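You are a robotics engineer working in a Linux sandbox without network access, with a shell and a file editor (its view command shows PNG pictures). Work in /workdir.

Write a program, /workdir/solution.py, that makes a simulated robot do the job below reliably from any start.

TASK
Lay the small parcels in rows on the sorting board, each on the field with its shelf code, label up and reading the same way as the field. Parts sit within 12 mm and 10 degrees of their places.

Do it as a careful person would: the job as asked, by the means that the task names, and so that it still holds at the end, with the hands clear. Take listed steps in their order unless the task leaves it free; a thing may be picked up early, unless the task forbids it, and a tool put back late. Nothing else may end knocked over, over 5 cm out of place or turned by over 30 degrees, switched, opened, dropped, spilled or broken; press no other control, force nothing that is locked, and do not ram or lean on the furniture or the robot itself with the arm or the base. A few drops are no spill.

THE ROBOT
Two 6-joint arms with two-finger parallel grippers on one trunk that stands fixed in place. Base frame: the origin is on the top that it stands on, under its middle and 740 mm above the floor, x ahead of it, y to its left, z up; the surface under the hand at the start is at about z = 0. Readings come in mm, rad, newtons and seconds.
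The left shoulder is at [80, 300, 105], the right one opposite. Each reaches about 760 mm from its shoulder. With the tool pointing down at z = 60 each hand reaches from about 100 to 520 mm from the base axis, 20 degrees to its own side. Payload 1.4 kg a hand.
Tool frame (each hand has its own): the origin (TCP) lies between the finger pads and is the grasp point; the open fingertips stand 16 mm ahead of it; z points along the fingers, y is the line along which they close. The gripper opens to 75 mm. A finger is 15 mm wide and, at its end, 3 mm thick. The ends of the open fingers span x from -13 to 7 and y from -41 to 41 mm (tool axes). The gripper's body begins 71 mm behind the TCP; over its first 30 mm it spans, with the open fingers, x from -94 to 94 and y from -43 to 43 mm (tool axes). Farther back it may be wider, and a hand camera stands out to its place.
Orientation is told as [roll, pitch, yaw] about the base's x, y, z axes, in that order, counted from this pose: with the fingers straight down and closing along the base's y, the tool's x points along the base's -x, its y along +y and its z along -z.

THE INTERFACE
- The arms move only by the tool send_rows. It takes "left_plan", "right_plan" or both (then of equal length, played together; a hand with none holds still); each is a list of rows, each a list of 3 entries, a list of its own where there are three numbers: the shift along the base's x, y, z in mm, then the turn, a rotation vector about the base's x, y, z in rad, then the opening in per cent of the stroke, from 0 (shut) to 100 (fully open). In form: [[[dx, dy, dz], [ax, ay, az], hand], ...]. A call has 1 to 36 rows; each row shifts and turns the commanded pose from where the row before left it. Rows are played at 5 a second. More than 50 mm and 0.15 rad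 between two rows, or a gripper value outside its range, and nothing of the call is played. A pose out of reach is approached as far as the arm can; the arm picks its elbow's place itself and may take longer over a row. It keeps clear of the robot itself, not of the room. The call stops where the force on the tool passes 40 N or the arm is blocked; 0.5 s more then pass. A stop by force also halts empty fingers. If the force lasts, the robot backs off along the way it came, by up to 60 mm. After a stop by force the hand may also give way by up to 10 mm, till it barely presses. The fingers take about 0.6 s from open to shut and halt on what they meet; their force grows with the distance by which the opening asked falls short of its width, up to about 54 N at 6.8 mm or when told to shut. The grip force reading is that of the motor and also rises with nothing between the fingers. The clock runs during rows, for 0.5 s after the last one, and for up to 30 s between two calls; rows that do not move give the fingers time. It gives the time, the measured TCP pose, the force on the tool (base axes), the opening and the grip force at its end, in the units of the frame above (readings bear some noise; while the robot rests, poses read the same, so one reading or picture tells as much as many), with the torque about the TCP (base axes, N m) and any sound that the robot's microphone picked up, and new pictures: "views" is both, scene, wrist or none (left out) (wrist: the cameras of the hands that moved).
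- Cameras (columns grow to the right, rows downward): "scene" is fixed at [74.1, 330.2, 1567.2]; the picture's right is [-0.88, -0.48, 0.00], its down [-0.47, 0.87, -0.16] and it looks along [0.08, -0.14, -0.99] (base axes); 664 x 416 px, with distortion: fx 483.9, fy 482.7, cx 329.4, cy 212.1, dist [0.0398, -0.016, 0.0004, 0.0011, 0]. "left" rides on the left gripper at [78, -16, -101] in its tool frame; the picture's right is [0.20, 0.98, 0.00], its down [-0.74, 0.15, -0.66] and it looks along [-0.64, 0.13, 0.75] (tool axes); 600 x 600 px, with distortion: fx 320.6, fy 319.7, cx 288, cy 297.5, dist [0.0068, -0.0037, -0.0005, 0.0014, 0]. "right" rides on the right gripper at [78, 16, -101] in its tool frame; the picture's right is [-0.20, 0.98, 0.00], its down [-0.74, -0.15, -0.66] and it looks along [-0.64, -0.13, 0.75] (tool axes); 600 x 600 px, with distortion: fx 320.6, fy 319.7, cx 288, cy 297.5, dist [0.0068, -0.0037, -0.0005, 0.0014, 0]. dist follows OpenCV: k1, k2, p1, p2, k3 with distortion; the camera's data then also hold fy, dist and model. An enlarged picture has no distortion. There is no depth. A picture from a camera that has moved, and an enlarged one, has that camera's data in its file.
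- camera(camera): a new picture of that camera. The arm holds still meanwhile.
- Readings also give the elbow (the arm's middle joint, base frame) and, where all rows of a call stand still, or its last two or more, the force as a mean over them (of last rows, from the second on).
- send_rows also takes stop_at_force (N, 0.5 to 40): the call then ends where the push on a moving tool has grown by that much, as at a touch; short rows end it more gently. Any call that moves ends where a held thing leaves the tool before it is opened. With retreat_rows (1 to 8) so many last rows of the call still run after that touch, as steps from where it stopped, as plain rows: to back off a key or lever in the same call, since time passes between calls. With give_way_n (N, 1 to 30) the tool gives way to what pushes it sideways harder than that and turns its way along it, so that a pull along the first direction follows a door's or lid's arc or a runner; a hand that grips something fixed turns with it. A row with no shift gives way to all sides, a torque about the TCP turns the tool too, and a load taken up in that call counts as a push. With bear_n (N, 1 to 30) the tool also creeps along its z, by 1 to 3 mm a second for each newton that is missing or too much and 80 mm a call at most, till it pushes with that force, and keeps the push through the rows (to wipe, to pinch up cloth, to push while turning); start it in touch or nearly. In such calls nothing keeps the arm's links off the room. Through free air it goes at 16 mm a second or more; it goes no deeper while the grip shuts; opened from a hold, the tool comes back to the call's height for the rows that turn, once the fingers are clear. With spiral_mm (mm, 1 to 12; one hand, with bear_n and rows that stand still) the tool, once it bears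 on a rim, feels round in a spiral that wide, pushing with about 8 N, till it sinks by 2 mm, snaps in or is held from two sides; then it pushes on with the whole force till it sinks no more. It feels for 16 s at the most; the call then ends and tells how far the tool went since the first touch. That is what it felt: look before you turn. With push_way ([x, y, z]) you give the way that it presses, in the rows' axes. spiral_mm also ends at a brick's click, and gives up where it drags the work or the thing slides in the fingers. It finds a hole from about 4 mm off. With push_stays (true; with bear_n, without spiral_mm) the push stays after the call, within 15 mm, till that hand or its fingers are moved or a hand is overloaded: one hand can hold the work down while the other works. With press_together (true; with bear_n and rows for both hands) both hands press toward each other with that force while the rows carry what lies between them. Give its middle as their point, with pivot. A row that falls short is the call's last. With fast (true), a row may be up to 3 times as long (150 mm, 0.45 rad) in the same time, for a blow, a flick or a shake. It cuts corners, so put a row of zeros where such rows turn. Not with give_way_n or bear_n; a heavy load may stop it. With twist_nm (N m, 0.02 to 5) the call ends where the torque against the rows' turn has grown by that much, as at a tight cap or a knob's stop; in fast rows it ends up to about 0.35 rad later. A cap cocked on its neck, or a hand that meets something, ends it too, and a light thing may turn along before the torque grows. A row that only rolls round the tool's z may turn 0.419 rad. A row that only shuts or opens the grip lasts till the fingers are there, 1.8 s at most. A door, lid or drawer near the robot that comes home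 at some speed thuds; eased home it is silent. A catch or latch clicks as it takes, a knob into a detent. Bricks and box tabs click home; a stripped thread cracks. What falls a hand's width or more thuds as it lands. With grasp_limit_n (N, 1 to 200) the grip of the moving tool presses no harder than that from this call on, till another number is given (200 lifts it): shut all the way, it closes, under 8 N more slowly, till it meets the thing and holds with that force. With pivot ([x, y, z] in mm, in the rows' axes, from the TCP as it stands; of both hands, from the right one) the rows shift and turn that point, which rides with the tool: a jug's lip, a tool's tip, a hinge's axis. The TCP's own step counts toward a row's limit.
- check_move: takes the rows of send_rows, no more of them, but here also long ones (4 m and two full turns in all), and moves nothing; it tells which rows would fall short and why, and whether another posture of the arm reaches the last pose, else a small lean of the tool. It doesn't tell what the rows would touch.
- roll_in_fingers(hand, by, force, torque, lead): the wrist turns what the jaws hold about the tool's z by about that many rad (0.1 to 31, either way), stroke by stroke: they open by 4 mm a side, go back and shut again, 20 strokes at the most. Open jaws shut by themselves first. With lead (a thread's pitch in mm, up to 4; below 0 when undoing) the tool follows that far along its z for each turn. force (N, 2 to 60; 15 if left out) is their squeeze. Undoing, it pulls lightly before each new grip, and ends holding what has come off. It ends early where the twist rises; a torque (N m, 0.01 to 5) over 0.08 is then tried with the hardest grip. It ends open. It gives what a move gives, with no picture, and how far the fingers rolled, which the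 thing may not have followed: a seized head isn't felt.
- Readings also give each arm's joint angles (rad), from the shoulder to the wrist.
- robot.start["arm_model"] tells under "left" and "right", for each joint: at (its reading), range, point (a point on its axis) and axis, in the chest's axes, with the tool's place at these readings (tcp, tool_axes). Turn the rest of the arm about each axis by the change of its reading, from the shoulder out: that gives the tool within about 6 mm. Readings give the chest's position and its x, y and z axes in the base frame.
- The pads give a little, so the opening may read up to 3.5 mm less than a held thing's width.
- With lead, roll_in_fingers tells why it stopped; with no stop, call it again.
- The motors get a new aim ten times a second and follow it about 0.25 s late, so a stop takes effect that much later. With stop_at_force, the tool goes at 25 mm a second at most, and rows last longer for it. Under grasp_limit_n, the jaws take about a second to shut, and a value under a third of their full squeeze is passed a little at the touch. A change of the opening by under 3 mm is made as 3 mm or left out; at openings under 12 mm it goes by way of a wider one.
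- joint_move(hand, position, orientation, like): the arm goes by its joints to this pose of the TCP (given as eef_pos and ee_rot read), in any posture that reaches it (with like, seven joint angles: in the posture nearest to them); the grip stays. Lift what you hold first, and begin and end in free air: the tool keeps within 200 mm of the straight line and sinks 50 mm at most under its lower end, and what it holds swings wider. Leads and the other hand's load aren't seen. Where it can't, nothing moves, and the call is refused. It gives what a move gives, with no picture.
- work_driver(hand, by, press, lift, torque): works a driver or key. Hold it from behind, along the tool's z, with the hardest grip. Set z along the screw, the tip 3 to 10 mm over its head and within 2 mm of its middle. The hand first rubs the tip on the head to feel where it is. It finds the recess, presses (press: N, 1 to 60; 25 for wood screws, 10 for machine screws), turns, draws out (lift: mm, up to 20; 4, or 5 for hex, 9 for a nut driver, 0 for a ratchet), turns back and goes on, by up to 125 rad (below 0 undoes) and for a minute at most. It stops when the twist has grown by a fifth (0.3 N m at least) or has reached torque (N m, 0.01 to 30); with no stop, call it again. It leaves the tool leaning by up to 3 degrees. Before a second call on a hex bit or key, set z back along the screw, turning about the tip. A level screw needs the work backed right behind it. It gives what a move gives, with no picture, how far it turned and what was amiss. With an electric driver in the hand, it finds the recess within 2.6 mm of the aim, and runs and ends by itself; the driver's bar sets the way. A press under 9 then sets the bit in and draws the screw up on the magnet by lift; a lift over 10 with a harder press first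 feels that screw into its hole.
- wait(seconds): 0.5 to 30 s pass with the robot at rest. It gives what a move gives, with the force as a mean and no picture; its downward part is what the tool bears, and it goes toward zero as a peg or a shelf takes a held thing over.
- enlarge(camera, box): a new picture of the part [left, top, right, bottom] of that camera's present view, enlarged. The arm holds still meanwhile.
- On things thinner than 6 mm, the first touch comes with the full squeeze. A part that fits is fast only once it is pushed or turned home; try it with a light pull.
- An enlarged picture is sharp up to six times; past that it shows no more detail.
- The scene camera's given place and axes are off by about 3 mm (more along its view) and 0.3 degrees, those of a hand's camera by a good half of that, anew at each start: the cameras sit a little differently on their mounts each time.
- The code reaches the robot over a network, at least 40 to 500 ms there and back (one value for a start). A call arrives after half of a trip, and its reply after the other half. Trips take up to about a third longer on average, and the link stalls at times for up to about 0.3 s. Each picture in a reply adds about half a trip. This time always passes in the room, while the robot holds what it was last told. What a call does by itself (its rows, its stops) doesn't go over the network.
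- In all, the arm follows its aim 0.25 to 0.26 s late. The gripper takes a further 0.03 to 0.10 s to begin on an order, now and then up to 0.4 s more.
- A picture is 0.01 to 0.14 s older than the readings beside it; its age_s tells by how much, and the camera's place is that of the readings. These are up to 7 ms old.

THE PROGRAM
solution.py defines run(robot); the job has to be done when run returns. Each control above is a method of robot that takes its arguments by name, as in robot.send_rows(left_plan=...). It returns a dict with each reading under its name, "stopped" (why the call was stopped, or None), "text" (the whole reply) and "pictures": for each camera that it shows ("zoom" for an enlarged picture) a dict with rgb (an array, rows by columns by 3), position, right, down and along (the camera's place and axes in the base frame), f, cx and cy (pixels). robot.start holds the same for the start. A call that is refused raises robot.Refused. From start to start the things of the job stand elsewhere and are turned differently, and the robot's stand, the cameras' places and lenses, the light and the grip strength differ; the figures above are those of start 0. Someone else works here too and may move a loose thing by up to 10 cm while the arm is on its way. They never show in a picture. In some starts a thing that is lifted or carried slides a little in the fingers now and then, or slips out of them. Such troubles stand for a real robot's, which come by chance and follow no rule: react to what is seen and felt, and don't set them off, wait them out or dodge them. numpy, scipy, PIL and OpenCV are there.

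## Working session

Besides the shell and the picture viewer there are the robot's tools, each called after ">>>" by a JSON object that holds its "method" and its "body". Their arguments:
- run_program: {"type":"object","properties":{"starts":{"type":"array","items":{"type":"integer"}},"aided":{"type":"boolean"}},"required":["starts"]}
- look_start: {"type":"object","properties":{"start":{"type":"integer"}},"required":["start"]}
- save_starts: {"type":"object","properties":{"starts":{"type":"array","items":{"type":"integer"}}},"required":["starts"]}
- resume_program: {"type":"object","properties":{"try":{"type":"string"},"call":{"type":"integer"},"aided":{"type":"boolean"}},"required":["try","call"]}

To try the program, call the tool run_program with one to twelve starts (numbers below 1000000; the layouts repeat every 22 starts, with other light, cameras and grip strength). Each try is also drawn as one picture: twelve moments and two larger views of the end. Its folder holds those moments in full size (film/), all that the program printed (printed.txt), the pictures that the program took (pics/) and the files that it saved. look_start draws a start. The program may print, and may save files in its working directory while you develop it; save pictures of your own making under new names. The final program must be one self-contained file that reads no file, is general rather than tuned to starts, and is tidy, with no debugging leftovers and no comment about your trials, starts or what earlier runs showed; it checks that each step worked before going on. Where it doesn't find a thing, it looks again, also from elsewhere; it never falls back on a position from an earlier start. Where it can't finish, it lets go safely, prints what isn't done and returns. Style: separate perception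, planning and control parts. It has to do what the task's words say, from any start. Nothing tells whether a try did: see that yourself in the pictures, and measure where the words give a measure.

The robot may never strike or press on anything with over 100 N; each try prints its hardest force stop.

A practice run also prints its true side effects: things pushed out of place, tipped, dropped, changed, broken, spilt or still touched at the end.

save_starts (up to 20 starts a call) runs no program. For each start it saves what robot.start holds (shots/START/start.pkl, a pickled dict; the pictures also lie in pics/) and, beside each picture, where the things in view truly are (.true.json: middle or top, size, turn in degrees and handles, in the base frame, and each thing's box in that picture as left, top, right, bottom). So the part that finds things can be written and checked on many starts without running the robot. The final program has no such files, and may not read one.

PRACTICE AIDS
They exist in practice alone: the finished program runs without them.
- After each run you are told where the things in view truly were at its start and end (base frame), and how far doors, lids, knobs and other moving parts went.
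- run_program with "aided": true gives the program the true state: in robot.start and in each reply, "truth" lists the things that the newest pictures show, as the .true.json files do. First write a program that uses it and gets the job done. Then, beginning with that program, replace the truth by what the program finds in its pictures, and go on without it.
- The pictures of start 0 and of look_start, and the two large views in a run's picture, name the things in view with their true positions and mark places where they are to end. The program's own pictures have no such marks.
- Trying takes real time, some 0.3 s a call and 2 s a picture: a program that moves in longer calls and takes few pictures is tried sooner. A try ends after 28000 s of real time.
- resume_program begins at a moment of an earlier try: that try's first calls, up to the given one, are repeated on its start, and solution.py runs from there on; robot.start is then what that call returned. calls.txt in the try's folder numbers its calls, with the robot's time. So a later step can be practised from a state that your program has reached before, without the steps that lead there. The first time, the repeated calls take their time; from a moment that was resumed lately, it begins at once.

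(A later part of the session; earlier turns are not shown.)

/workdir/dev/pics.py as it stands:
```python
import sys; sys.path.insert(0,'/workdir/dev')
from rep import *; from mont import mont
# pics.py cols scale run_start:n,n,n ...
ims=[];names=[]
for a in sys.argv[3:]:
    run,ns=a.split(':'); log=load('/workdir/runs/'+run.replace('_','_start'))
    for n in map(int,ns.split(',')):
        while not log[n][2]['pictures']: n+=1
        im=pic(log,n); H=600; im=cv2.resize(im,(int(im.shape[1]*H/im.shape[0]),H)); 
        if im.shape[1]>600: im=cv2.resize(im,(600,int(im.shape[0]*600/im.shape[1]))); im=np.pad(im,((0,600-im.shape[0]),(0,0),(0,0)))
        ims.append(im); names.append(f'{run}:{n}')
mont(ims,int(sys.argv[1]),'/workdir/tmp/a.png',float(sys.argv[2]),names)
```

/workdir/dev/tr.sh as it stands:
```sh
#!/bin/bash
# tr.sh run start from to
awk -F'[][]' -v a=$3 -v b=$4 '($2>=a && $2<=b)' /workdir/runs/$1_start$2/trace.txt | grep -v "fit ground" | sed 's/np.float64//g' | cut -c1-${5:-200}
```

```bash
cd /workdir; dev/tr.sh 009 15 0 78 170 | grep -v "rows" | head -120
```

```text
[10] survey 12
[10]     11-4 (441.9,-330.4,42.0 y-0.3 t0.0) [50. 85. 42.] guess  true 11-4 [441.0, -324.0, 24.0] y0.0 t0
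[10]     8-3 (208.8,531.3,42.0 y-34.6 t0.0) [44.7 87.5 42. ] guess  true 8-3 [205.0, 532.0, 27.0] y-34.0 t0
[10]     8-1 (418.3,305.8,42.0 y96.8 t0.0) [ 52.5 113.1  42. ] guess  true 8-1 [415.0, 309.0, 25.0] y97.0 t0
[10]     11-5 (363.5,530.1,42.0 y-92.1 t0.0) [51.6 96.5 42. ] guess  true 11-5 [365.0, 533.0, 16.0] y-92.0 t0
[10]     8-5 (377.4,390.3,42.0 y-103.2 t0.0) [ 47.1 115.1  42. ] guess  true 8-5 [375.0, 393.0, 23.0] y-103.0 t0
[10]     8-2 (423.9,-511.2,42.0 y-6.8 t0.0) [ 49.5 107.   42. ] guess  true 8-2 [426.0, -508.0, 21.0] y-7.0 t0
[10]     11-1 (207.4,370.1,42.0 y67.6 t0.0) [46.5 98.9 42. ] guess  true 11-1 [208.0, 371.0, 17.0] y68.0 t0
[10]     11-3 (302.7,-451.9,42.0 y122.5 t0.0) [ 44.5 103.8  42. ] guess  true 11-3 [306.0, -452.0, 19.0] y123.0 t0
[10]     8-6 (244.8,-334.6,42.0 y-102.9 t0.0) [52.1 92.5 42. ] guess  true 8-6 [247.0, -333.0, 20.0] y-103.0 t0
[10]     None (182.6,279.6,55.8 y86.5 t0.0) [46.7 99.7 55.8]   true 11-2 [178.0, 281.0, 27.0] y0.0 t90
[10]     None (379.3,-232.2,51.8 y90.6 t0.0) [38.  98.5 51.8]   true 8-4 [379.0, -228.0, 27.0] y-83.0 t90
[10]     None (195.9,-498.1,50.2 y-0.6 t0.0) [ 43.8 104.1  50.2]   true 11-6 [197.0, -488.0, 22.0] y-180.0 t0
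[10] INSPECT None (182.6,279.6,55.8 y86.5 t0.0) sideways 
[11]    -> (187.5,359.5,115.0 y0.0 t0.0) err [-1.9 -1.9 -0.3] [-0.  -0.1  0.5]
[12]    located l (186.6,358.5,112.6 y44.4 t2.1) miss [ 1.   0.9 -2.1] [0.9 2.  0.6]
[12]      outline [-1.6  4.1  0.6] [ 0.  0. -3.] [ 47.6 100.1  56.4] support 0.77
[12]   print share 0.01013986013986014
[12]   examine None -> ('(181.0,283.7,56.4 y83.5 t0.0)', [47.6, 100.1, 56.4], False) true 11-2 [178.0, 281.0, 27.0] y0.0 t90
[12]   print share 0.04789915966386555
[12] MOVE None tip left tip from (181.0,283.7,56.4 y83.5 t0.0) to (338.7,6.3,53.7 y-45.0 t60.2) grasp (0.0,0.0,-13.0 y-90.0 t20.0) cost 6.0 real 55
[13]    -> (181.0,283.7,117.9 y-5.9 t16.0) err [ 0.   0.4 -0.1] [ 0.2 -0.1 -0.3]
[14]    located l (183.0,285.2,121.2 y-13.4 t15.8) miss [2.  1.1 3.3] [ 0.8 -0.2 -0.1]
[14]      outline [-3.4 -4.1  0.5] [0.  0.  3.3] [ 47.4 104.3  56.9] support 0.96
[14]   print share 0.012040133779264214
[14]   examine None -> ('(177.6,279.5,56.9 y86.8 t0.0)', [47.4, 104.3, 56.9], False) true 11-2 [178.0, 281.0, 27.0] y0.0 t90
[15]    -> (177.6,279.5,83.9 y-3.2 t20.0) err [1.2 0.5 1.7] [-0.2 -0.3 -0.2]
[15]    sight (177.6,279.5,56.9 y86.8 t0.0) true 11-2 [178.0, 281.0, 27.0] y0.0 t90
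[16]    -> (177.6,279.5,43.9 y-3.2 t20.0) err [-0.2 -0.4  0. ] [-0.   0.2  0.3]
[16]    sight (177.6,279.5,56.9 y86.8 t0.0) true 11-2 [178.0, 281.0, 27.0] y0.0 t90
[17]   held (4.0,0.0,-13.4 y90.0 t20.4) [ 45.1 104.3  56.9] tip to (338.6,6.4,53.9 y-45.0 t60.2)
[18]    -> (347.8,-1.4,122.8 y79.6 t62.2) err [-0.6  1.3 -4.8] [ 0.7  1.  -0.4]
[19]    located l (350.4,-0.5,116.3 y79.7 t60.6) miss [ 3.2 -0.3 -1.7] [ 0.4  0.3 -0.4]
[20]    -> (347.8,-1.4,86.5 y79.6 t62.2) err [ 0.4 -0.2  1.5] [ 0.1 -0.  -0.2]
[21]    -> (347.8,-1.4,46.5 y79.6 t62.2) err [-0.  -0.8  1.1] [-0.1 -0.2 -0.1]
[23]    -> (313.3,32.9,47.8 y79.6 t63.0) err [ 1.2 -2.4  0.9] [ 0.1 -0.1  0.3]
[24]    -> (314.6,30.5,142.9 y80.0 t63.0) err [ 0.4  2.1 -0.6] [ 0.  -0.1 -0. ]
[24] INSPECT None (345.5,-1.3,50.1 y-45.1 t0.0) top 
[25]    -> (345.5,-1.3,115.0 y0.0 t0.0) err [-2.1  0.2  2.4] [ 0.1 -0.3 -0.5]
[26]    located l (339.8,-2.7,117.3 y67.2 t1.4) miss [-3.6 -1.5 -0. ] [ 1.  -0.5 -0.1]
[26]      outline [-1.7  0.3  0.9] [ 0.   0.  -0.1] [ 59.  106.5  46. ] support 0.94
[26]   print share 0.029191321499013805
[26]   examine None -> ('(343.8,-1.0,51.0 y-45.2 t0.0)', [59.0, 106.5, 46.0], False) true 11-2 [346.0, 1.0, 28.0] y136.0 t180
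[26] INSPECT None (343.8,-1.0,51.0 y-45.2 t0.0) sideways 
[27]    -> (287.4,55.8,115.0 y0.0 t0.0) err [ 1.5 -0.4 -2.3] [0.7 0.  1.1]
[28]    located l (289.6,56.2,113.3 y-169.6 t1.2) miss [0.7 0.8 0.6] [ 0.5 -0.4  0.1]
[28]      outline [-4.4  3.9  2.2] [0.  0.  1.8] [ 62.2 106.9  48.3] support 0.81
[28]   print share 0.0
[28]   examine None -> ('(339.4,2.9,53.3 y-43.4 t0.0)', [62.2, 106.9, 48.3], False) true 11-2 [346.0, 1.0, 28.0] y136.0 t180
[28]   print share 0.058654399079930995
[28] MOVE None tip left tip from (339.4,2.9,53.3 y136.6 t0.0) to (275.0,9.2,55.0 y-90.0 t68.2) grasp (0.0,0.0,-13.0 y0.0 t0.0) cost 4.5 real 127
[29]    -> (339.4,2.9,114.0 y0.0 t0.0) err [-0.6  1.4  1.8] [-0.   0.   0.1]
[30]    located l (338.5,4.3,116.4 y-151.4 t0.5) miss [-0.3 -0.   0.5] [ 0.3 -0.4  0.1]
[30]      outline [ 5.2 -2.6 -0.5] [ 0.   0.  -0.9] [ 59.9 107.6  47.8] support 0.89
[30]   print share 0.02349768875192604
[30]   examine None -> ('(344.7,0.3,52.8 y135.7 t0.0)', [59.9, 107.6, 47.8], False) true 11-2 [346.0, 1.0, 28.0] y136.0 t180
[31]    -> (344.7,0.3,79.8 y0.0 t0.0) err [-1.3 -2.1  3. ] [-0.1 -0.1 -0.4]
[31]    sight (344.7,0.3,52.8 y135.7 t0.0) true 11-2 [346.0, 1.0, 28.0] y136.0 t180
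[32]    -> (344.7,0.3,39.8 y0.0 t0.0) err [-0.5 -0.4  0. ] [-0.1 -0.  -0.5]
[32]    sight (344.7,0.3,52.8 y135.7 t0.0) true 11-2 [346.0, 1.0, 28.0] y136.0 t180
[33]   held (0.2,0.0,-14.9 y-90.0 t0.2) [ 54.1 107.6  47.8] tip to (275.0,8.8,54.1 y-90.0 t67.5)
[34]    -> (275.2,-5.0,121.5 y-179.7 t67.5) err [ 0.4  0.2 -4.6] [1.1 0.3 0.4]
[35]    NOT LOCATED
[36]    -> (275.2,-5.0,87.9 y-179.7 t67.5) err [0.4 1.3 1.9] [-0.5 -0.1  0. ]
[37]    -> (275.2,-5.0,47.9 y-179.7 t67.5) err [ 0.3 -0.2  1.3] [-0.2  0.2  0.1]
[39]    -> (275.2,45.0,48.1 y-180.0 t67.7) err [ 1.4 -2.2 -0. ] [-0.4 -0.4 -0.3]
[40]    -> (276.6,42.8,144.7 y-179.8 t68.0) err [-2.4  1.9 -2.8] [0.1 0.4 0. ]
[40] INSPECT None (275.2,-1.4,59.1 y-89.9 t0.0) top 
[41]    -> (275.2,-1.4,117.1 y0.0 t0.0) err [ 0.9 -0.9  4.7] [-0.8 -0.1 -0.6]
[42]    located l (277.1,-2.6,121.5 y-139.9 t0.5) miss [ 1.  -0.2 -0.4] [ 0.4 -0.1  0.2]
[42]      outline [-0.6 11.8  0.5] [0.  0.  5.5] [ 47.5 109.2  54.6] support 0.92
[42]   print share 0.0003205128205128205
[42]   examine None -> ('(274.7,10.4,59.6 y-84.4 t0.0)', [47.5, 109.2, 54.6], False) true 11-2 [278.0, 13.0, 32.0] y-84.0 t90
[42] INSPECT None (274.7,10.4,59.6 y-84.4 t0.0) sideways 
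[43]    -> (266.8,90.0,117.6 y0.0 t0.0) err [ 0.4 -0.8 -1.8] [ 0.1 -0.4  0.5]
[44]    located l (267.4,89.0,115.8 y118.6 t0.5) miss [ 0.2 -0.2  0. ] [ 0. -0.  0.]
[44]      outline [-2.4  9.1  3. ] [ 0.   0.  -0.1] [ 51.8 109.2  57.6] support 0.82
[44]   print share 0.04868421052631579
[44]   examine None -> ('(272.3,19.5,62.6 y-84.5 t0.0)', [51.8, 109.2, 57.6], False) true 11-2 [278.0, 13.0, 32.0] y-84.0 t90
[44]   print share 0.077957753149569
[44] MOVE None tip left tip from (272.3,19.5,62.6 y95.5 t0.0) to (301.7,0.0,56.1 y0.0 t60.2) grasp (0.0,0.0,-13.0 y0.0 t0.0) cost 4.7 real 191
[45]    -> (272.3,19.5,120.6 y0.0 t0.0) err [-0.8  2.4  0.8] [ 0.1 -0.3 -1.2]
[46]    located l (270.4,21.3,121.4 y66.0 t0.6) miss [-1.1 -0.7  0. ] [ 0.2 -0.2 -0.2]
[46]      outline [ 1.1 -7.9 -0.2] [ 0.   0.  -1.8] [ 50.4 108.3  57.4] support 0.87
[46]   print share 0.0
[46]   examine None -> ('(273.3,11.7,62.4 y93.7 t0.0)', [50.4, 108.3, 57.4], False) true 11-2 [278.0, 13.0, 32.0] y-84.0 t90
[47]    -> (273.3,11.7,89.4 y0.0 t0.0) err [ 2.4 -2.9  3.3] [-0.1 -0.3  0.8]
[47]    sight (273.3,11.7,62.4 y93.7 t0.0) true 11-2 [278.0, 13.0, 32.0] y-84.0 t90
[48]    -> (273.3,11.7,49.4 y0.0 t0.0) err [-1.4  1.9 -0.8] [-0.   0.1  0.5]
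[48]    sight (273.3,11.7,62.4 y93.7 t0.0) true 11-2 [278.0, 13.0, 32.0] y-84.0 t90
[49]   held (-1.8,0.0,-14.9 y90.0 t0.4) [ 45.1 108.3  57.4] tip to (301.5,0.0,55.4 y0.0 t60.2)
[50]    -> (314.4,2.0,121.1 y90.7 t60.2) err [-0.9 -0.8 -6.3] [-0.   1.   0.1]
[51]    located l (312.9,0.7,114.4 y91.3 t59.2) miss [-0.5 -0.4 -0.5] [0.2 0.  0.1]
[52]    -> (314.4,2.0,87.5 y90.7 t60.2) err [-0.1  0.4  2.6] [-0.3 -0.1 -0. ]
[53]    -> (314.4,2.0,47.5 y90.7 t60.2) err [ 0.2 -0.1  0.2] [ 0.4 -0.2 -0.4]
[55]    -> (264.3,1.9,47.7 y91.0 t60.5) err [2.7 1.4 1.8] [ 0.5 -0.5  0.1]
[56]    -> (267.1,3.2,141.4 y91.9 t61.0) err [-0.5 -1.3 -3.4] [0.3 0.1 0. ]
[56] INSPECT None (311.6,0.1,50.1 y-0.4 t0.0) top 
[57]    -> (311.6,0.1,115.0 y0.0 t0.0) err [-1.6  1.2  4.3] [-0.3 -0.7  0.8]
[58]    located l (309.5,0.7,119.1 y44.5 t1.0) miss [-0.5 -0.7 -0.2] [-0.1 -0.2 -0.2]
[58]      outline [-5.7 -4.   0.4] [0.  0.  3.3] [ 57.4 109.5  45.5] support 0.91
[58]   print share 0.04113756613756614
[58]   examine None -> ('(305.9,-3.8,50.5 y2.9 t0.0)', [57.4, 109.5, 45.5], False) true 11-2 [306.0, -1.0, 28.0] y-178.0 t180
[58] INSPECT None (305.9,-3.8,50.5 y2.9 t0.0) sideways 
[59]    -> (226.0,-7.9,115.0 y0.0 t0.0) err [ 1.5  0.  -2.2] [-0.2 -0.  -0.4]
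[60]    located l (228.3,-7.8,112.0 y54.6 t0.4) miss [ 0.8  0.1 -0.7] [ 0.4 -0.3  0.1]
[60]      outline [-3.5 -1.6  1.3] [ 0.   0.  -0.1] [ 59.2 109.7  46.8] support 0.84
[60]   print share 0.02504767959313414
[60]   examine None -> ('(302.4,-5.4,51.8 y2.8 t0.0)', [59.2, 109.7, 46.8], False) true 11-2 [306.0, -1.0, 28.0] y-178.0 t180
[60]   print share 0.01426252319109462
[60] MOVE None tip left tip from (302.4,-5.4,51.8 y2.8 t0.0) to (336.3,0.0,53.7 y0.0 t67.7) grasp (0.0,0.0,-13.0 y0.0 t0.0) cost 4.8 real 246
[61]    -> (302.4,-5.4,114.0 y0.0 t0.0) err [-1.  -0.5  2.4] [-0.1  0.2  0.5]
[62]    located l (300.8,-6.6,116.2 y-131.6 t0.2) miss [-0.6 -0.7 -0.3] [-0.1 -0.2 -0.2]
[62]      outline [ 2.7  2.4 -0.6] [ 0.   0.  -0.5] [ 58.2 109.1  46.2] support 0.91
[62]   print share 0.06197916666666667
[62]   examine None -> ('(305.1,-3.1,51.2 y2.3 t0.0)', [58.2, 109.1, 46.2], False) true 11-2 [306.0, -1.0, 28.0] y-178.0 t180
[63]    -> (305.1,-3.1,78.2 y0.0 t0.0) err [-0.7 -1.1 -3.1] [ 0.1  0.3 -0.1]
[63]    sight (305.1,-3.1,51.2 y2.3 t0.0) true 11-2 [306.0, -1.0, 28.0] y-178.0 t180
[64]    -> (305.1,-3.1,38.2 y0.0 t0.0) err [ 0.5 -0.8  4.6] [-0.2 -0.3  0. ]
[65]    -> (305.1,-3.1,38.2 y0.0 t0.0) err [ 0.1 -0.6  1.4] [-0.2 -0.2  0.1]
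```

```bash
cd /workdir; for r in runs/008_start0 runs/009_*; do grep -A14 "sideways" $r/trace.txt | grep -v "fit ground" | awk -v r=$r '/sideways/{s=1;n=0} s&&/print share/{n++; if(n==2){print r,$0,last;s=0}} /examine/{last=$0; sub(/.*true/,"",last)}' ; done | cut -c1-150; python3 dev/pics.py 4 0.75 009_15:12,28,44,60
```

```text
runs/009_start1 [14]   print share 0.0007742934572202865  11-2 [171.0, 203.0, 27.0] y63.0 t90
runs/009_start1 [33]   print share 0.16609155739590523  8-4 [331.0, -325.0, 27.0] y-83.0 t90
runs/009_start10 [13]   print share 0.0194321494116377  11-2 [156.0, 103.0, 27.0] y0.0 t90
runs/009_start10 [30]   print share 0.1575975975975976  8-4 [376.0, -438.0, 27.0] y-86.0 t90
runs/009_start11 [89]   print share 0.15516848816029144  8-4 [357.0, -436.0, 27.0] y-104.0 t90
runs/009_start12 [14]   print share 0.15910087719298247  11-2 [136.0, 477.0, 27.0] y86.0 t90
runs/009_start12 [30]   print share 0.18237327188940092  8-4 [425.0, -44.0, 27.0] y-81.0 t90
runs/009_start15 [12]   print share 0.04789915966386555  11-2 [178.0, 281.0, 27.0] y0.0 t90
runs/009_start15 [28]   print share 0.058654399079930995  11-2 [346.0, 1.0, 28.0] y136.0 t180
runs/009_start15 [44]   print share 0.077957753149569  11-2 [278.0, 13.0, 32.0] y-84.0 t90
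runs/009_start15 [60]   print share 0.01426252319109462  11-2 [306.0, -1.0, 28.0] y-178.0 t180
runs/009_start15 [88]   print share 0.012949640287769784  8-4 [379.0, -228.0, 27.0] y-83.0 t90
runs/009_start15 [114]   print share 0.002236346516007533  8-4 [368.0, -249.0, 27.0] y-98.0 t90
runs/009_start15 [140]   print share 0.01828886383565076  11-2 [457.0, -252.0, 27.0] y67.0 t90
runs/009_start15 [157]   print share 0.00022558087074216106  8-4 [360.0, -269.0, 27.0] y-104.0 t90
runs/009_start15 [173]   print share 0.00011611704598235021  11-6 [197.0, -488.0, 22.0] y-180.0 t0
runs/009_start2 [14]   print share 0.0034562211981566822  11-2 [216.0, 93.0, 27.0] y83.0 t90
runs/009_start2 [31]   print share 0.0  8-4 [429.0, -457.0, 27.0] y-76.0 t90
runs/009_start2 [53]   print share 0.13518817824982682  8-4 [438.0, -462.0, 27.0] y-118.0 t90
runs/009_start22 [14]   print share 0.10853959069966784  11-2 [261.0, 386.0, 27.0] y0.0 t90
runs/009_start22 [30]   print share 0.14073971464191717  8-4 [352.0, -149.0, 27.0] y-180.0 t90
runs/009_start22 [194]   print share 0.0735124443711884  8-5 [310.0, 129.0, 48.0] y16.0 t39
runs/009_start22 [212]   print share 0.0  8-5 [376.0, -146.0, 24.0] y-99.0 t90
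runs/009_start22 [233]   print share 0.001546551190844417  8-5 [378.0, -149.0, 24.0] y78.0 t90
runs/009_start5 [14]   print share 0.14550749649444505  11-2 [250.0, 485.0, 27.0] y-146.0 t90
runs/009_start5 [30]   print share 0.15586854460093896  8-4 [428.0, -61.0, 27.0] y-122.0 t90
```

View /workdir/tmp/a.png

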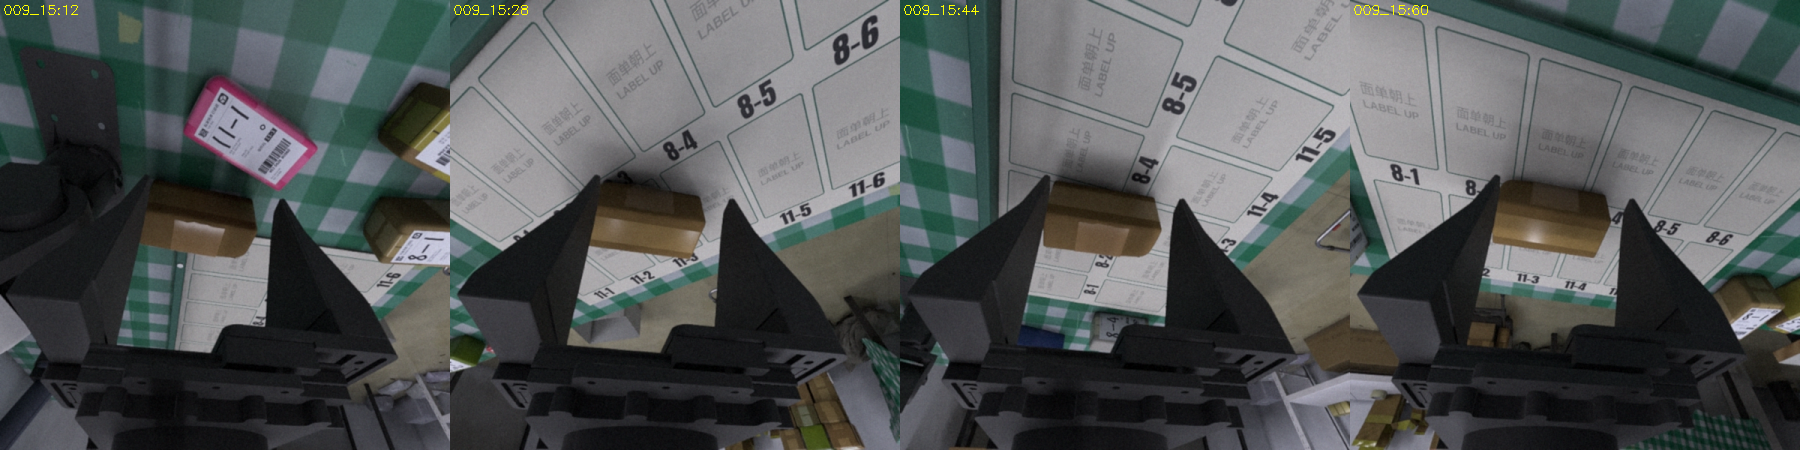

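```bash
cd /workdir; dev/tr.sh 009 15 66 112 170 | grep -v " guess " | head -90
```

```text
[66]    rows l 1 t=143.5 F [2.5, -3.8, -0.5] w 53.6 30.7  
[66]   held (0.1,0.0,-14.9 y90.0 t0.3) [ 54.1 109.1  46.2] tip to (336.5,0.0,53.3 y0.0 t67.6)
[67]    rows l 17 t=147.5 F [1.7, -3.2, -1.4] w 53.6 31.1  
[67]    -> (350.2,-0.0,121.6 y90.5 t67.6) err [ 0.2  0.8 -4.5] [0.2 1.4 0.1]
[68]    located l (350.0,0.4,117.0 y91.1 t66.3) miss [-0.5 -0.4 -0. ] [ 0.  -0.1  0.2]
[69]    rows l 4 t=149.2 F [-0.6, 0.7, -0.4] w 53.6 31.0  
[69]    -> (350.2,-0.0,87.1 y90.5 t67.6) err [-0.3 -0.1  2.5] [-0.8 -0.2 -0.4]
[70]    rows l 9 t=151.8 F [-0.8, 0.3, 0.4] w 53.6 30.5  
[70]    -> (350.2,-0.0,47.1 y90.5 t67.6) err [ 0.4 -0.5 -1.4] [ 0.1 -0.3 -0.3]
[71]    rows l 1 t=152.8 F [0.5, -1.2, -0.3] w 64.6 0.1  
[72]    rows l 8 t=155.0 F [0.8, -2.3, -2.8] w 64.6 0.0  
[72]    -> (300.5,-0.6,45.7 y90.3 t67.9) err [ 1.5  2.2 -0.5] [ 0.6 -0.4  0.4]
[73]    rows l 6 t=156.8 F [0.3, 0.2, -1.5] w 64.6 0.0  
[73]    -> (302.0,1.6,144.8 y91.6 t68.3) err [-1.2  0.1 -1.7] [ 0.2  0.1 -0. ]
[73] INSPECT None (346.4,-0.4,59.1 y-0.3 t0.0) top 
[74]    rows l 31 t=163.7 F [0.4, -0.9, 0.0] w 74.5 0.0  
[74]    -> (346.4,-0.4,117.1 y0.0 t0.0) err [-0.1 -0.3  6.7] [ 0.  -0.2 -0.1]
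[75]    NOT LOCATED
[75]      outline [0. 0. 0.] [0. 0. 0.] [ 46.2 109.1  54.1] support 0.00
[75]   examine None -> None true 11-2 [332.0, 3.0, 32.0] y3.0 t90
[75] SETBACK a parcel isn't where it was expected
[76]    rows l 32 t=171.0 F [-0.4, 2.0, 0.8] w 74.5 0.0  
[85] survey 12
[85]     None (379.5,-232.6,51.1 y90.7 t0.0) [38.2 99.2 51.1]   true 8-4 [379.0, -228.0, 27.0] y-83.0 t90
[85]     None (195.9,-497.1,50.3 y-0.7 t0.0) [ 43.4 105.7  50.3]   true 11-6 [197.0, -488.0, 22.0] y-180.0 t0
[85]     None (-34.9,-64.1,49.4 y136.0 t0.0) [ 29.4 106.9  49.4]   true 11-2 [332.0, 3.0, 32.0] y3.0 t90
[85] INSPECT None (379.5,-232.6,51.1 y90.7 t0.0) sideways 
[86]    rows r 36 t=183.2 F [1.2, 0.0, 1.7] w 75.1 0.1  
[87]    rows r 5 t=184.8 F [0.3, 0.0, 0.9] w 75.1 0.1  
[87]    -> (380.6,-312.6,115.0 y0.0 t0.0) err [-1.7 -1.2  2.6] [ 0.3 -0.2 -0.4]
[88]    located r (373.4,-316.4,118.1 y30.2 t3.3) miss [-5.5 -2.6  0.5] [ 2.6 -1.4 -2.6]
[88]      outline [-1.6  0.5 -1.2] [0. 0. 0.] [36.2 99.4 49.9] support 0.50
[88]   print share 0.0
[88]   examine None -> ('(377.9,-232.1,49.9 y90.7 t0.0)', [36.2, 99.4, 49.9], False) true 8-4 [379.0, -228.0, 27.0] y-83.0 t90
[88]   print share 0.012949640287769784
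[88] MOVE None tip right tip from (377.9,-232.1,49.9 y90.7 t0.0) to (275.0,-9.3,45.5 y90.0 t60.2) grasp (0.0,0.0,-13.0 y0.0 t0.0) cost 4.5 real 332
[89]    rows r 16 t=189.6 F [-2.8, -0.8, -1.5] w 75.1 0.0  
[89]    -> (377.9,-232.1,114.0 y0.0 t0.0) err [ 0.6 -1.   0.8] [0.6 0.1 0.3]
[90]    located r (380.3,-232.1,112.9 y-120.3 t0.6) miss [ 1.8  1.  -1.9] [-0.1  0.2 -0.1]
[90]      outline [1.3 0.9 0.3] [ 0.   0.  -0.1] [ 37.2 101.2  50.2] support 0.86
[90]   print share 0.0
[90]   examine None -> ('(379.2,-231.2,50.2 y90.6 t0.0)', [37.2, 101.2, 50.2], False) true 8-4 [379.0, -228.0, 27.0] y-83.0 t90
[91]    rows r 4 t=191.9 F [-0.4, -0.2, 1.3] w 57.1 0.1  
[91]    -> (379.2,-231.2,77.2 y0.0 t0.0) err [1.  1.2 2.1] [ 0.1 -0.3 -0.1]
[91]    sight (379.2,-231.2,50.2 y90.6 t0.0) true 8-4 [379.0, -228.0, 27.0] y-83.0 t90
[92]    rows r 9 t=194.6 F [0.2, 0.0, 0.2] w 57.1 0.1  
[92]    -> (379.2,-231.2,37.2 y0.0 t0.0) err [ 0.7  0.5 -0.1] [-0.1  0.2 -0.2]
[92]    sight (379.2,-231.2,50.2 y90.6 t0.0) true 8-4 [379.0, -228.0, 27.0] y-83.0 t90
[93]    rows r 1 t=196.4 F [8.2, 2.6, 1.1] w 35.5 30.5  
[93]   held (-0.1,0.0,-15.0 y90.0 t0.2) [ 36.  101.2  50.2] tip to (275.0,-9.2,46.1 y90.0 t60.2)
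[94]    rows r 16 t=200.2 F [3.2, -0.9, 1.2] w 35.5 31.0  
[94]    -> (274.8,3.8,121.1 y-179.7 t60.2) err [-0.2 -2.4 -5.5] [-1.1  0.2 -0.4]
[95]    NOT LOCATED
[96]    rows r 4 t=202.2 F [0.0, -0.9, 3.6] w 35.5 30.7  
[96]    -> (274.8,3.8,78.1 y-179.7 t60.2) err [ 2.8  3.2 15. ] [ 2.3 -1.8  0.9]
[97]    rows r 11 t=205.2 F [-2.1, -2.7, 12.5] w 35.5 30.7  
[97]    -> (274.8,3.8,38.1 y-179.7 t60.2) err [ 7.6 13.8 45.2] [ 9.7 -6.8  4.4]
[97] SETBACK a parcel can't be set down
[98]    rows r 17 t=209.2 F [-1.9, -0.4, -0.6] w 35.5 30.6  
[98]    -> (379.0,-230.3,113.2 y34.6 t0.2) err [-10.  -16.8 -58.9] [-10.9   0.1  -9.6]
[98] SETBACK the right arm didn't get through (None)
[99]    rows r 3 t=210.4 F [0.3, 0.8, -0.1] w 35.5 30.8  
[99]    -> (369.0,-247.1,43.5 y175.8 t10.9) err [-0.2  0.   1.7] [ 0. -0. -0.]
[100]    rows r 1 t=211.4 F [0.2, 0.3, -0.2] w 45.5 0.3  
[101]    rows r 5 t=213.0 F [1.8, 0.6, -0.1] w 45.5 0.1  
[101]    -> (368.9,-247.6,121.7 y176.4 t11.3) err [-1.7 -0.3 -2.2] [-0.1  0.6  0. ]
[102]    rows r 26 t=218.8 F [-0.1, -1.6, 0.8] w 74.5 0.0  
[111] survey 12
[111]     None (368.3,-254.3,49.5 y78.5 t0.0) [ 36.9 102.6  49.5]   true 8-4 [368.0, -249.0, 27.0] y-98.0 t90
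[111]     None (195.9,-497.2,50.0 y-0.7 t0.0) [ 43.5 104.9  50. ]   true 11-6 [197.0, -488.0, 22.0] y-180.0 t0
[111]     None (-36.1,-64.6,49.4 y137.2 t0.0) [ 27.8 107.2  49.4]   true 11-2 [344.0, 9.0, 32.0] y-93.0 t90
[111] INSPECT None (368.3,-254.3,49.5 y78.5 t0.0) sideways 
[112]    rows r 36 t=231.4 F [4.4, -1.2, 2.0] w 74.5 0.1  
```

```bash
cd /workdir; grep -n "8-6" runs/009_start10/trace.txt | cut -c1-190 | head -24; dev/tr.sh 009 10 284 293 170; grep -h "SETBACK" runs/009_start10/trace.txt
```

```text
11:[11]     8-6 (383.3,-549.6,42.0 y92.4 t0.0) [52.2 92.6 42. ] guess  true 8-6 [396.0, -547.0, 20.0] y92.0 t0
531:[231] MOVE 8-6 place right place from (383.3,-549.6,42.0 y92.4 t0.0) to (223.5,6.6,47.0 y89.8 t0.0) grasp (-4.5,-32.0,7.2 y-38.2 t44.0) cost 37.8 real 763
538:[233]   examine 8-6 -> ('(382.9,-550.2,40.1 y92.2 t0.0)', [52.3, 92.7, 40.1], [(41, '8-6'), (36, '11-6')]) true 8-6 [396.0, -547.0, 20.0] y92.0 t0
618:[266]   examine 8-5 -> ('(412.5,196.8,46.1 y-98.1 t0.0)', [46.9, 114.8, 46.1], [(39, '8-5'), (34, '8-6')]) true 8-5 [425.0, 197.0, 23.0] y-98.0 t0
647:[280]   examine 8-5 -> ('(223.8,-64.7,51.4 y89.6 t0.0)', [48.2, 114.8, 46.4], [(39, '8-5'), (33, '8-6')]) true 8-5 [236.0, -63.0, 28.0] y90.0 t0
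660:[286]   examine None -> ('(381.9,-545.6,39.6 y92.4 t0.0)', [43.8, 91.6, 39.6], [(25, '8-6'), (21, '11-6')]) true 8-6 [396.0, -547.0, 20.0] y92.0 t0
664:[288]    sight (381.3,-546.3,40.2 y92.2 t0.0) true 8-6 [396.0, -547.0, 20.0] y92.0 t0
670:[291]    sight (381.5,-545.9,40.5 y92.9 t0.0) true 8-6 [396.0, -547.0, 20.0] y92.0 t0
678:[305]     8-6 (382.9,-549.0,40.1 y92.2 t0.0) [52.3 92.7 40.1]   true 8-6 [396.0, -546.0, 20.0] y92.0 t0
679:[305]     None (382.7,-545.9,40.5 y92.2 t0.0) [43.8 91.6 39.6]   true 8-6 [396.0, -546.0, 20.0] y92.0 t0
691:[305] MOVE 8-6 place right place from (382.9,-549.0,40.1 y92.2 t0.0) to (223.5,6.6,45.1 y89.8 t0.0) grasp (0.0,0.0,-13.0 y0.0 t0.0) cost 5.2 real 986
697:[307]   examine 8-6 -> ('(381.7,-547.2,40.5 y91.9 t0.0)', [52.3, 92.7, 40.1], [(43, '8-6'), (36, '8-4')]) true 8-6 [396.0, -546.0, 20.0] y92.0 t0
718:[321]     8-6 (314.3,-508.3,40.1 y92.5 t0.0) [52.3 92.7 40.1] guess  true 8-6 [328.0, -506.0, 20.0] y93.0 t0
719:[321] MOVE 8-6 place right place from (314.3,-508.3,40.1 y92.5 t0.0) to (223.5,6.6,45.1 y89.8 t0.0) grasp (0.0,0.0,-13.0 y0.0 t0.0) cost 4.5 real 1022
725:[323]   examine 8-6 -> ('(313.4,-506.7,41.0 y92.4 t0.0)', [52.3, 92.7, 41.0], [(43, '8-6'), (36, '8-4')]) true 8-6 [328.0, -506.0, 20.0] y93.0 t0
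729:[325]    sight (313.4,-507.0,40.7 y92.4 t0.0) true 8-6 [328.0, -506.0, 20.0] y93.0 t0
733:[327]    sight (314.3,-506.7,40.1 y92.4 t0.0) true 8-6 [328.0, -506.0, 20.0] y93.0 t0
751:[335]   examine 8-6 -> ('(223.7,5.7,46.0 y89.6 t0.0)', [52.1, 92.7, 41.0], [(43, '8-6'), (36, '8-4')]) true 8-6 [236.0, 7.0, 25.0] y90.0 t0
767:[347]     8-6 (223.7,5.8,46.0 y89.5 t0.0) [52.1 92.7 41. ]   true 8-6 [236.0, 7.0, 25.0] y90.0 t0
[284]    rows l 1 t=570.3 F [0.7, 0.7, -1.1] w 74.7 0.1  
[285]    rows r 29 t=576.8 F [-3.5, 2.0, -1.3] w 74.4 0.1  
[285]    -> (378.5,-525.4,120.3 y-177.2 t6.9) err [-2.3  1.6  1. ] [ 0.2 -0.6 -0.6]
[286]    located r (375.8,-522.1,121.7 y-172.9 t6.4) miss [-0.4  1.6  0.5] [ 0.3  0.3 -0.3]
[286]      fit label ag 0.27 area 1.00 [-5.1 -2.5  4. ] [-1.3 -2.3 -3.9]
[286]      fit label ag 0.86 area 1.00 [-1.3 -0.8  0.8] [-1.2 -0.8 -0.5]
[286]   examine None -> ('(381.9,-545.6,39.6 y92.4 t0.0)', [43.8, 91.6, 39.6], [(25, '8-6'), (21, '11-6')]) true 8-6 [396.0, -547.0, 20.0] y92.0 t0
[287]    rows r 4 t=580.6 F [-3.0, 0.8, -0.6] w 63.6 0.0  
[287]    -> (381.7,-541.1,86.8 y-177.6 t20.1) err [ 1.1 -1.1 -2.3] [0.1 0.5 0.4]
[288]      fit label ag 0.84 area 1.00 [-0.6 -0.7  0.5] [-1.7 -0.5 -0.2]
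[288]    sight (381.3,-546.3,40.2 y92.2 t0.0) true 8-6 [396.0, -547.0, 20.0] y92.0 t0
[289]    rows r 9 t=583.5 F [3.4, -0.6, 1.2] w 63.6 0.0  
[289]    -> (381.2,-541.9,47.4 y-177.8 t20.1) err [ 0.1 -1.1  4.6] [-0.3 -0.7 -0. ]
[290]    rows r 2 t=584.5 F [3.8, -1.4, 0.5] w 63.6 0.0  
[290]    -> (381.2,-541.9,47.4 y-177.8 t20.1) err [-0.8  0.3 -2. ] [0.1 0.3 0. ]
[291]      fit label ag 0.89 area 1.00 [0.1 0.4 0.4] [-0.6 -0.5  0.7]
[291]    sight (381.5,-545.9,40.5 y92.9 t0.0) true 8-6 [396.0, -547.0, 20.0] y92.0 t0
[292]    rows r 1 t=586.0 F [0.1, -1.6, 1.6] w 54.6 27.3  
[292] SETBACK the fingers didn't close on the parcel
[293]    rows r 1 t=586.8 F [0.3, -1.2, 0.1] w 64.5 0.0  
[292] SETBACK the fingers didn't close on the parcel
[309] SETBACK a parcel has moved from under the hand
```

```bash
cd /workdir; dev/tr.sh 009 10 231 235 170; dev/tr.sh 009 10 262 284 170 | grep -v "rows\|->  *(\|fit label"; dev/tr.sh 009 15 10 10 100 | head -0;  python3 dev/pics.py 4 0.75 009_10:233,283,286 009_15:75
```

```text
[231]    located r (221.6,-206.5,106.3 y63.8 t2.6) miss [ 0.6 -0.1 -0.3] [ 0.  -0.2 -0.2]
[231]      fit label ag 0.94 area 1.00 [ 0.1 -0.9 -0.7] [ 0.  -1.1 -0.4]
[231]   examine 8-3 -> ('(223.2,-208.4,57.5 y89.2 t0.0)', [46.1, 87.3, 52.5], [(32, '8-3'), (26, '8-5')]) true 8-3 [236.0, -207.0, 32.0] y90.0 t0
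[231] MOVE 8-6 place right place from (383.3,-549.6,42.0 y92.4 t0.0) to (223.5,6.6,47.0 y89.8 t0.0) grasp (-4.5,-32.0,7.2 y-38.2 t44.0) cost 37.8 real 763
[232]    rows r 14 t=458.8 F [-5.2, 8.8, -3.0] w 74.7 0.2  
[232]    -> (415.4,-552.7,129.2 y54.3 t44.0) err [-1.9  1.9  1.4] [-0.1  0.2 -0.2]
[233]    NOT LOCATED
[233]      fit label ag 0.96 area 0.69 [-0.5 -0.6 -1.8] [-0.6  0.6 -0.2]
[233]   examine 8-6 -> ('(382.9,-550.2,40.1 y92.2 t0.0)', [52.3, 92.7, 40.1], [(41, '8-6'), (36, '11-6')]) true 8-6 [396.0, -547.0, 20.0] y92.0 t0
[233] MOVE 11-6 place right place from (132.7,-498.5,42.0 y84.4 t0.0) to (364.3,6.4,47.0 y89.8 t0.0) grasp (0.0,0.0,-13.0 y0.0 t0.0) cost 4.3 real 770
[234]    rows r 8 t=462.1 F [2.7, -4.3, 2.5] w 74.7 0.1  
[234]    -> (132.7,-498.5,115.5 y0.0 t0.0) err [3.9 0.3 1.2] [ 0.6 -0.6  0.6]
[235]    located r (135.1,-499.5,117.0 y118.9 t1.6) miss [-1.5 -1.3  0.3] [ 0.7 -0.3  0.1]
[235]      fit label ag 0.85 area 1.00 [-0.5  0.5  2.7] [-0.5  0.6  0.1]
[235]   examine 11-6 -> ('(132.1,-497.9,45.0 y84.5 t0.0)', [47.2, 104.2, 45.0], [(33, '11-6'), (32, '11-1')]) true 11-6 [145.0, -496.0, 22.0] y84.0 t0
[264]    located l (361.8,-63.3,114.1 y-44.6 t17.5) miss [-1.3 -0.5 -1.5] [ 0.3 -0.2 -0.3]
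[264] MOVE 8-5 place left place from (413.4,196.3,42.0 y-98.1 t0.0) to (223.3,-64.6,47.0 y89.8 t0.0) grasp (0.0,0.0,-13.0 y0.0 t0.0) cost 4.9 real 862
[266]    located l (412.3,194.7,115.9 y-20.4 t1.0) miss [-1.1  1.9  0. ] [-0.2 -0.8 -0.1]
[268]    sight (412.0,197.7,46.2 y-97.9 t0.0) true 8-5 [425.0, 197.0, 23.0] y-98.0 t0
[270]    sight (412.2,197.4,45.0 y-97.8 t0.0) true 8-5 [425.0, 197.0, 23.0] y-98.0 t0
[271]   held (0.1,0.0,-12.7 y-90.0 t0.3) [ 48.2 114.8  45. ] place to (223.3,-64.6,51.1 y89.8 t0.0)
[274]    located l (221.7,-63.4,104.4 y83.7 t1.5) miss [-0.4 -0.5 -1.7] [ 0.3  0.4 -0.1]
[280]    located l (222.4,-66.2,110.0 y-34.7 t1.3) miss [ 0.1 -0.4 -0.5] [ 0.  -0.  -0.1]
[280] MOVE None clear right clear from (378.5,-526.9,51.8 y92.8 t0.0) to (205.0,105.0,51.8 y-90.0 t0.0) grasp (1.6,0.0,3.3 y90.0 t6.9) cost 17.2 real 914
```

View /workdir/tmp/a.png

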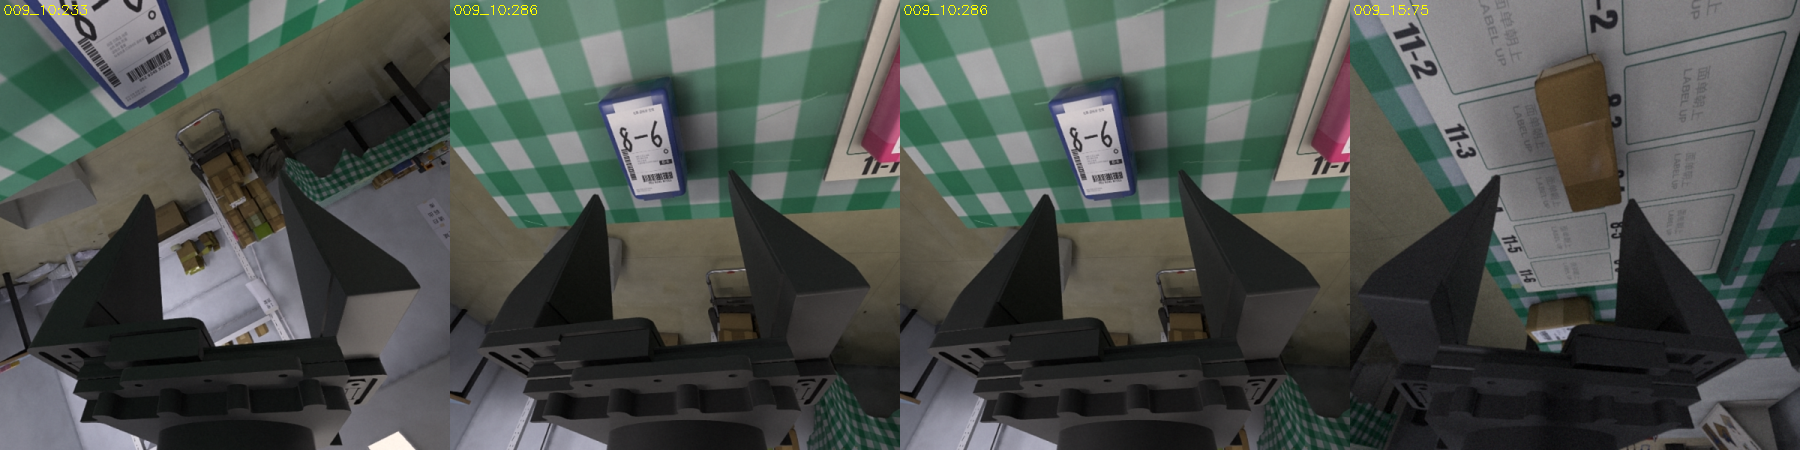

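```bash
cd /workdir; grep -c "NOT LOCATED" runs/009_*/trace.txt; grep -c " located " runs/009_*/trace.txt; dev/tr.sh 009 10 11 11 150; dev/tr.sh 009 11 13 16 170; cat dev/ed.py
```

```text
runs/009_start1/trace.txt:6
runs/009_start10/trace.txt:2
runs/009_start11/trace.txt:14
runs/009_start12/trace.txt:3
runs/009_start15/trace.txt:14
runs/009_start2/trace.txt:10
runs/009_start22/trace.txt:13
runs/009_start5/trace.txt:9
runs/009_start1/trace.txt:54
runs/009_start10/trace.txt:57
runs/009_start11/trace.txt:84
runs/009_start12/trace.txt:53
runs/009_start15/trace.txt:70
runs/009_start2/trace.txt:54
runs/009_start22/trace.txt:58
runs/009_start5/trace.txt:54
[11] survey 12
[11]     8-5 (413.4,196.3,42.0 y-98.1 t0.0) [ 47. 115.  42.] guess  true 8-5 [425.0, 197.0, 23.0] y-98.0 t0
[11]     8-1 (402.6,106.9,42.0 y-77.3 t0.0) [ 52.6 113.   42. ] guess  true 8-1 [415.0, 107.0, 25.0] y-77.0 t0
[11]     11-3 (420.8,-671.1,42.0 y-5.4 t0.0) [ 44.2 104.3  42. ] guess  true 11-3 [434.0, -669.0, 19.0] y-5.0 t0
[11]     11-5 (246.6,319.9,42.0 y20.9 t0.0) [52.3 96.7 42. ] guess  true 11-5 [254.0, 323.0, 16.0] y21.0 t0
[11]     11-4 (242.6,-437.7,42.0 y-95.7 t0.0) [49.8 85.3 42. ] guess  true 11-4 [258.0, -434.0, 24.0] y-96.0 t0
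[11]     11-1 (204.5,203.1,42.0 y77.7 t0.0) [46.9 99.5 42. ] guess  true 11-1 [213.0, 205.0, 17.0] y78.0 t0
[11]     8-3 (343.4,308.5,42.0 y-33.7 t0.0) [46.3 87.8 42. ] guess  true 8-3 [356.0, 306.0, 27.0] y-33.0 t0
[11]     8-2 (188.8,-609.5,42.0 y86.5 t0.0) [ 49.4 108.   42. ] guess  true 8-2 [203.0, -607.0, 21.0] y87.0 t0
[11]     8-6 (383.3,-549.6,42.0 y92.4 t0.0) [52.2 92.6 42. ] guess  true 8-6 [396.0, -547.0, 20.0] y92.0 t0
[11]     11-6 (132.7,-498.5,42.0 y84.4 t0.0) [ 47.3 104.4  42. ] guess  true 11-6 [145.0, -496.0, 22.0] y84.0 t0
[11]     None (140.9,104.2,46.9 y86.2 t0.0) [ 47.2 113.   46.9]   true 11-2 [156.0, 103.0, 27.0] y0.0 t90
[11]     None (360.9,-440.8,51.8 y105.3 t0.0) [37.3 96.7 51.8]   true 8-4 [376.0, -438.0, 27.0] y-86.0 t90
[11] INSPECT None (140.9,104.2,46.9 y86.2 t0.0) sideways 
[13] survey 12
[13]     8-5 (375.2,233.6,42.0 y-59.0 t0.0) [ 47.1 115.   42. ] guess  true 8-5 [384.0, 239.0, 23.0] y-59.0 t0
[13]     11-1 (200.1,335.9,42.0 y-41.7 t0.0) [46.5 98.8 42. ] guess  true 11-1 [208.0, 348.0, 17.0] y-42.0 t0
[13]     8-1 (386.1,102.7,42.0 y109.7 t0.0) [ 52.8 113.1  42. ] guess  true 8-1 [395.0, 107.0, 25.0] y110.0 t0
[13]     11-3 (419.3,-702.8,42.0 y139.3 t0.0) [ 44.5 104.7  42. ] guess  true 11-3 [427.0, -694.0, 19.0] y139.0 t0
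[13]     11-5 (380.9,334.8,42.0 y-73.8 t0.0) [51.6 96.5 42. ] guess  true 11-5 [389.0, 348.0, 16.0] y-74.0 t0
[13]     8-2 (279.9,-726.3,42.0 y88.0 t0.0) [ 49.7 107.8  42. ] guess  true 8-2 [289.0, -716.0, 21.0] y88.0 t0
[13]     8-3 (171.7,219.4,42.0 y-178.2 t0.0) [45.5 88.4 42. ] guess  true 8-3 [184.0, 221.0, 27.0] y-178.0 t0
[13]     11-4 (173.5,-448.3,42.0 y-95.2 t0.0) [50.2 85.3 42. ] guess  true 11-4 [184.0, -439.0, 24.0] y-95.0 t0
[13]     11-6 (215.3,-563.5,42.0 y-145.2 t0.0) [ 46.9 101.8  42. ] guess  true 11-6 [223.0, -552.0, 22.0] y-145.0 t0
[13]     8-6 (337.5,-581.5,42.0 y-96.5 t0.0) [52.6 92.7 42. ] guess  true 8-6 [346.0, -572.0, 20.0] y-97.0 t0
[13]     None (110.5,75.4,48.9 y112.1 t0.0) [ 51.4 109.6  48.9]   true 11-2 [121.0, 81.0, 27.0] y42.0 t90
[13]     None (349.3,-445.6,50.3 y70.9 t0.0) [ 39.1 102.7  50.3]   true 8-4 [357.0, -436.0, 27.0] y-104.0 t90
[13] INSPECT None (110.5,75.4,48.9 y112.1 t0.0) sideways 
[14]    rows r 32 t=26.2 F [-0.8, -2.6, -1.5] w 75.1 0.1  
[14]    -> (140.6,1.3,115.0 y0.0 t0.0) err [-0.1 -1.8  1.8] [ 0.1  0.2 -0.7]
[15]    located r (115.6,-4.1,114.5 y-10.4 t3.1) miss [-24.9  -3.6  -2.3] [ 2.3 -2.2 -6.3]
[15]      outline [ 0.1  0.3 -0.1] [0.  0.  1.5] [ 51.5 109.9  48.9] support 0.14
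[15]   examine None -> None true 11-2 [121.0, 81.0, 27.0] y42.0 t90
[15] SETBACK a parcel isn't where it was expected
[16]    rows r 2 t=28.3 F [-1.5, -1.4, -1.6] w 75.1 0.1  
[16]    -> (115.6,-4.1,116.0 y-9.9 t3.1) err [ 0.3  1.4 -0.3] [ 0.3 -0.   0. ]
def sub(path, old, new, count=1):
    path='/workdir/src/'+path.replace('.py','')+'.py'
    s=open(path).read(); assert old in s,(path,old[:70]); open(path,'w').write(s.replace(old,new,count))
def between(path, a, b, new):
    path='/workdir/src/'+path.replace('.py','')+'.py'
    s=open(path).read(); i=s.index(a); j=s.index(b,i) if b else len(s); open(path,'w').write(s[:i]+new+s[j:])
```

```bash
cd /workdir; dev/tr.sh 009 10 28 50 170 | grep -v "rows\|->  *([0-9]"; grep " located r" runs/009_start11/trace.txt | head -6
```

```text
[30]    located r (328.4,-362.0,120.4 y-41.2 t2.6) miss [-8.8 -1.2  1.1] [ 2.1  1.5 -0.1]
[30]      outline [-0.   0.6  0.2] [ 0.   0.  -0.6] [37.7 96.7 52. ] support 0.47
[30]   print share 0.0
[30]   examine None -> ('(360.9,-440.2,52.0 y104.7 t0.0)', [37.7, 96.7, 52.0], False) true 8-4 [376.0, -438.0, 27.0] y-86.0 t90
[30]   print share 0.1575975975975976
[30] MOVE None tip right tip from (360.9,-440.2,52.0 y104.7 t0.0) to (380.0,-149.7,47.2 y90.0 t60.2) grasp (0.0,0.0,-13.0 y0.0 t0.0) cost 5.5 real 135
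[32]    located r (361.0,-437.6,111.1 y63.5 t1.0) miss [-1.1  4.1 -0.3] [ 0.6 -0.3  0.2]
[32]      outline [ 2.6  1.2 -0.4] [0.  0.  0.3] [37.7 97.9 51.6] support 0.74
[32]   print share 0.0
[32]   examine None -> ('(363.5,-438.9,51.6 y104.9 t0.0)', [37.7, 97.9, 51.6], False) true 8-4 [376.0, -438.0, 27.0] y-86.0 t90
[33]    sight (363.5,-438.9,51.6 y104.9 t0.0) true 8-4 [376.0, -438.0, 27.0] y-86.0 t90
[34]    sight (363.5,-438.9,51.6 y104.9 t0.0) true 8-4 [376.0, -438.0, 27.0] y-86.0 t90
[35]   held (0.4,0.0,-14.0 y90.0 t0.3) [35.9 97.9 51.6] tip to (380.0,-149.6,47.0 y90.0 t60.2)
[37]    NOT LOCATED
[43] INSPECT None (380.2,-138.0,40.9 y90.0 t0.0) top 
[45]    located r (381.6,-139.3,118.2 y-175.4 t1.0) miss [2.8 1.3 0.4] [-0.9  0.1 -0.1]
[45]   examine None -> ('(379.6,-140.5,40.9 y86.0 t0.0)', [55.7, 102.2, 35.9], [(46, '8-4'), (37, '11-4')]) true 8-4 [392.0, -139.0, 23.0] y86.0 t0
[45] MOVE 8-4 place right place from (379.6,-140.5,40.9 y86.0 t0.0) to (223.0,-135.8,40.9 y89.8 t0.0) grasp (0.0,0.0,-10.9 y0.0 t0.0) cost 4.1 real 187
[47]    located r (378.9,-138.5,108.9 y140.0 t1.1) miss [-1.4  1.2 -0.7] [-0.1 -0.2  0.3]
[47]      fit label ag 0.97 area 1.00 [-0.2 -0.1  0.2] [0. 0. 0.]
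[47]   examine 8-4 -> ('(379.3,-140.5,41.1 y86.0 t0.0)', [55.7, 102.2, 36.1], [(47, '8-4'), (38, '11-4')]) true 8-4 [392.0, -139.0, 23.0] y86.0 t0
[49]      fit label ag 0.96 area 1.00 [ 0.2  0.4 -0.2] [-0.4  0.2 -0. ]
[49]    sight (379.5,-140.1,40.9 y86.0 t0.0) true 8-4 [392.0, -139.0, 23.0] y86.0 t0
[15]    located r (115.6,-4.1,114.5 y-10.4 t3.1) miss [-24.9  -3.6  -2.3] [ 2.3 -2.2 -6.3]
[44]    located r (116.7,-507.2,121.5 y126.3 t1.4) miss [ -3.7 -14.2   5.9] [-0.  -0.9  0.2]
[46]    located r (264.6,-491.9,113.8 y110.9 t0.4) miss [1.5 0.8 0.2] [-0.2  0.2 -0.1]
[51]    located r (118.1,-659.9,113.0 y60.3 t0.2) miss [-1.7 -1.8 -2.1] [ 0.1 -0.1  0.1]
[53]    located r (263.4,-659.2,119.0 y-21.3 t5.8) miss [-0.8  0.7  2.5] [ 0.1 -0.3  0.2]
[55]    located r (408.3,-660.6,123.2 y-148.1 t12.1) miss [-1.8 -0.8  0.3] [ 0.6 -0.8 -0.1]
```

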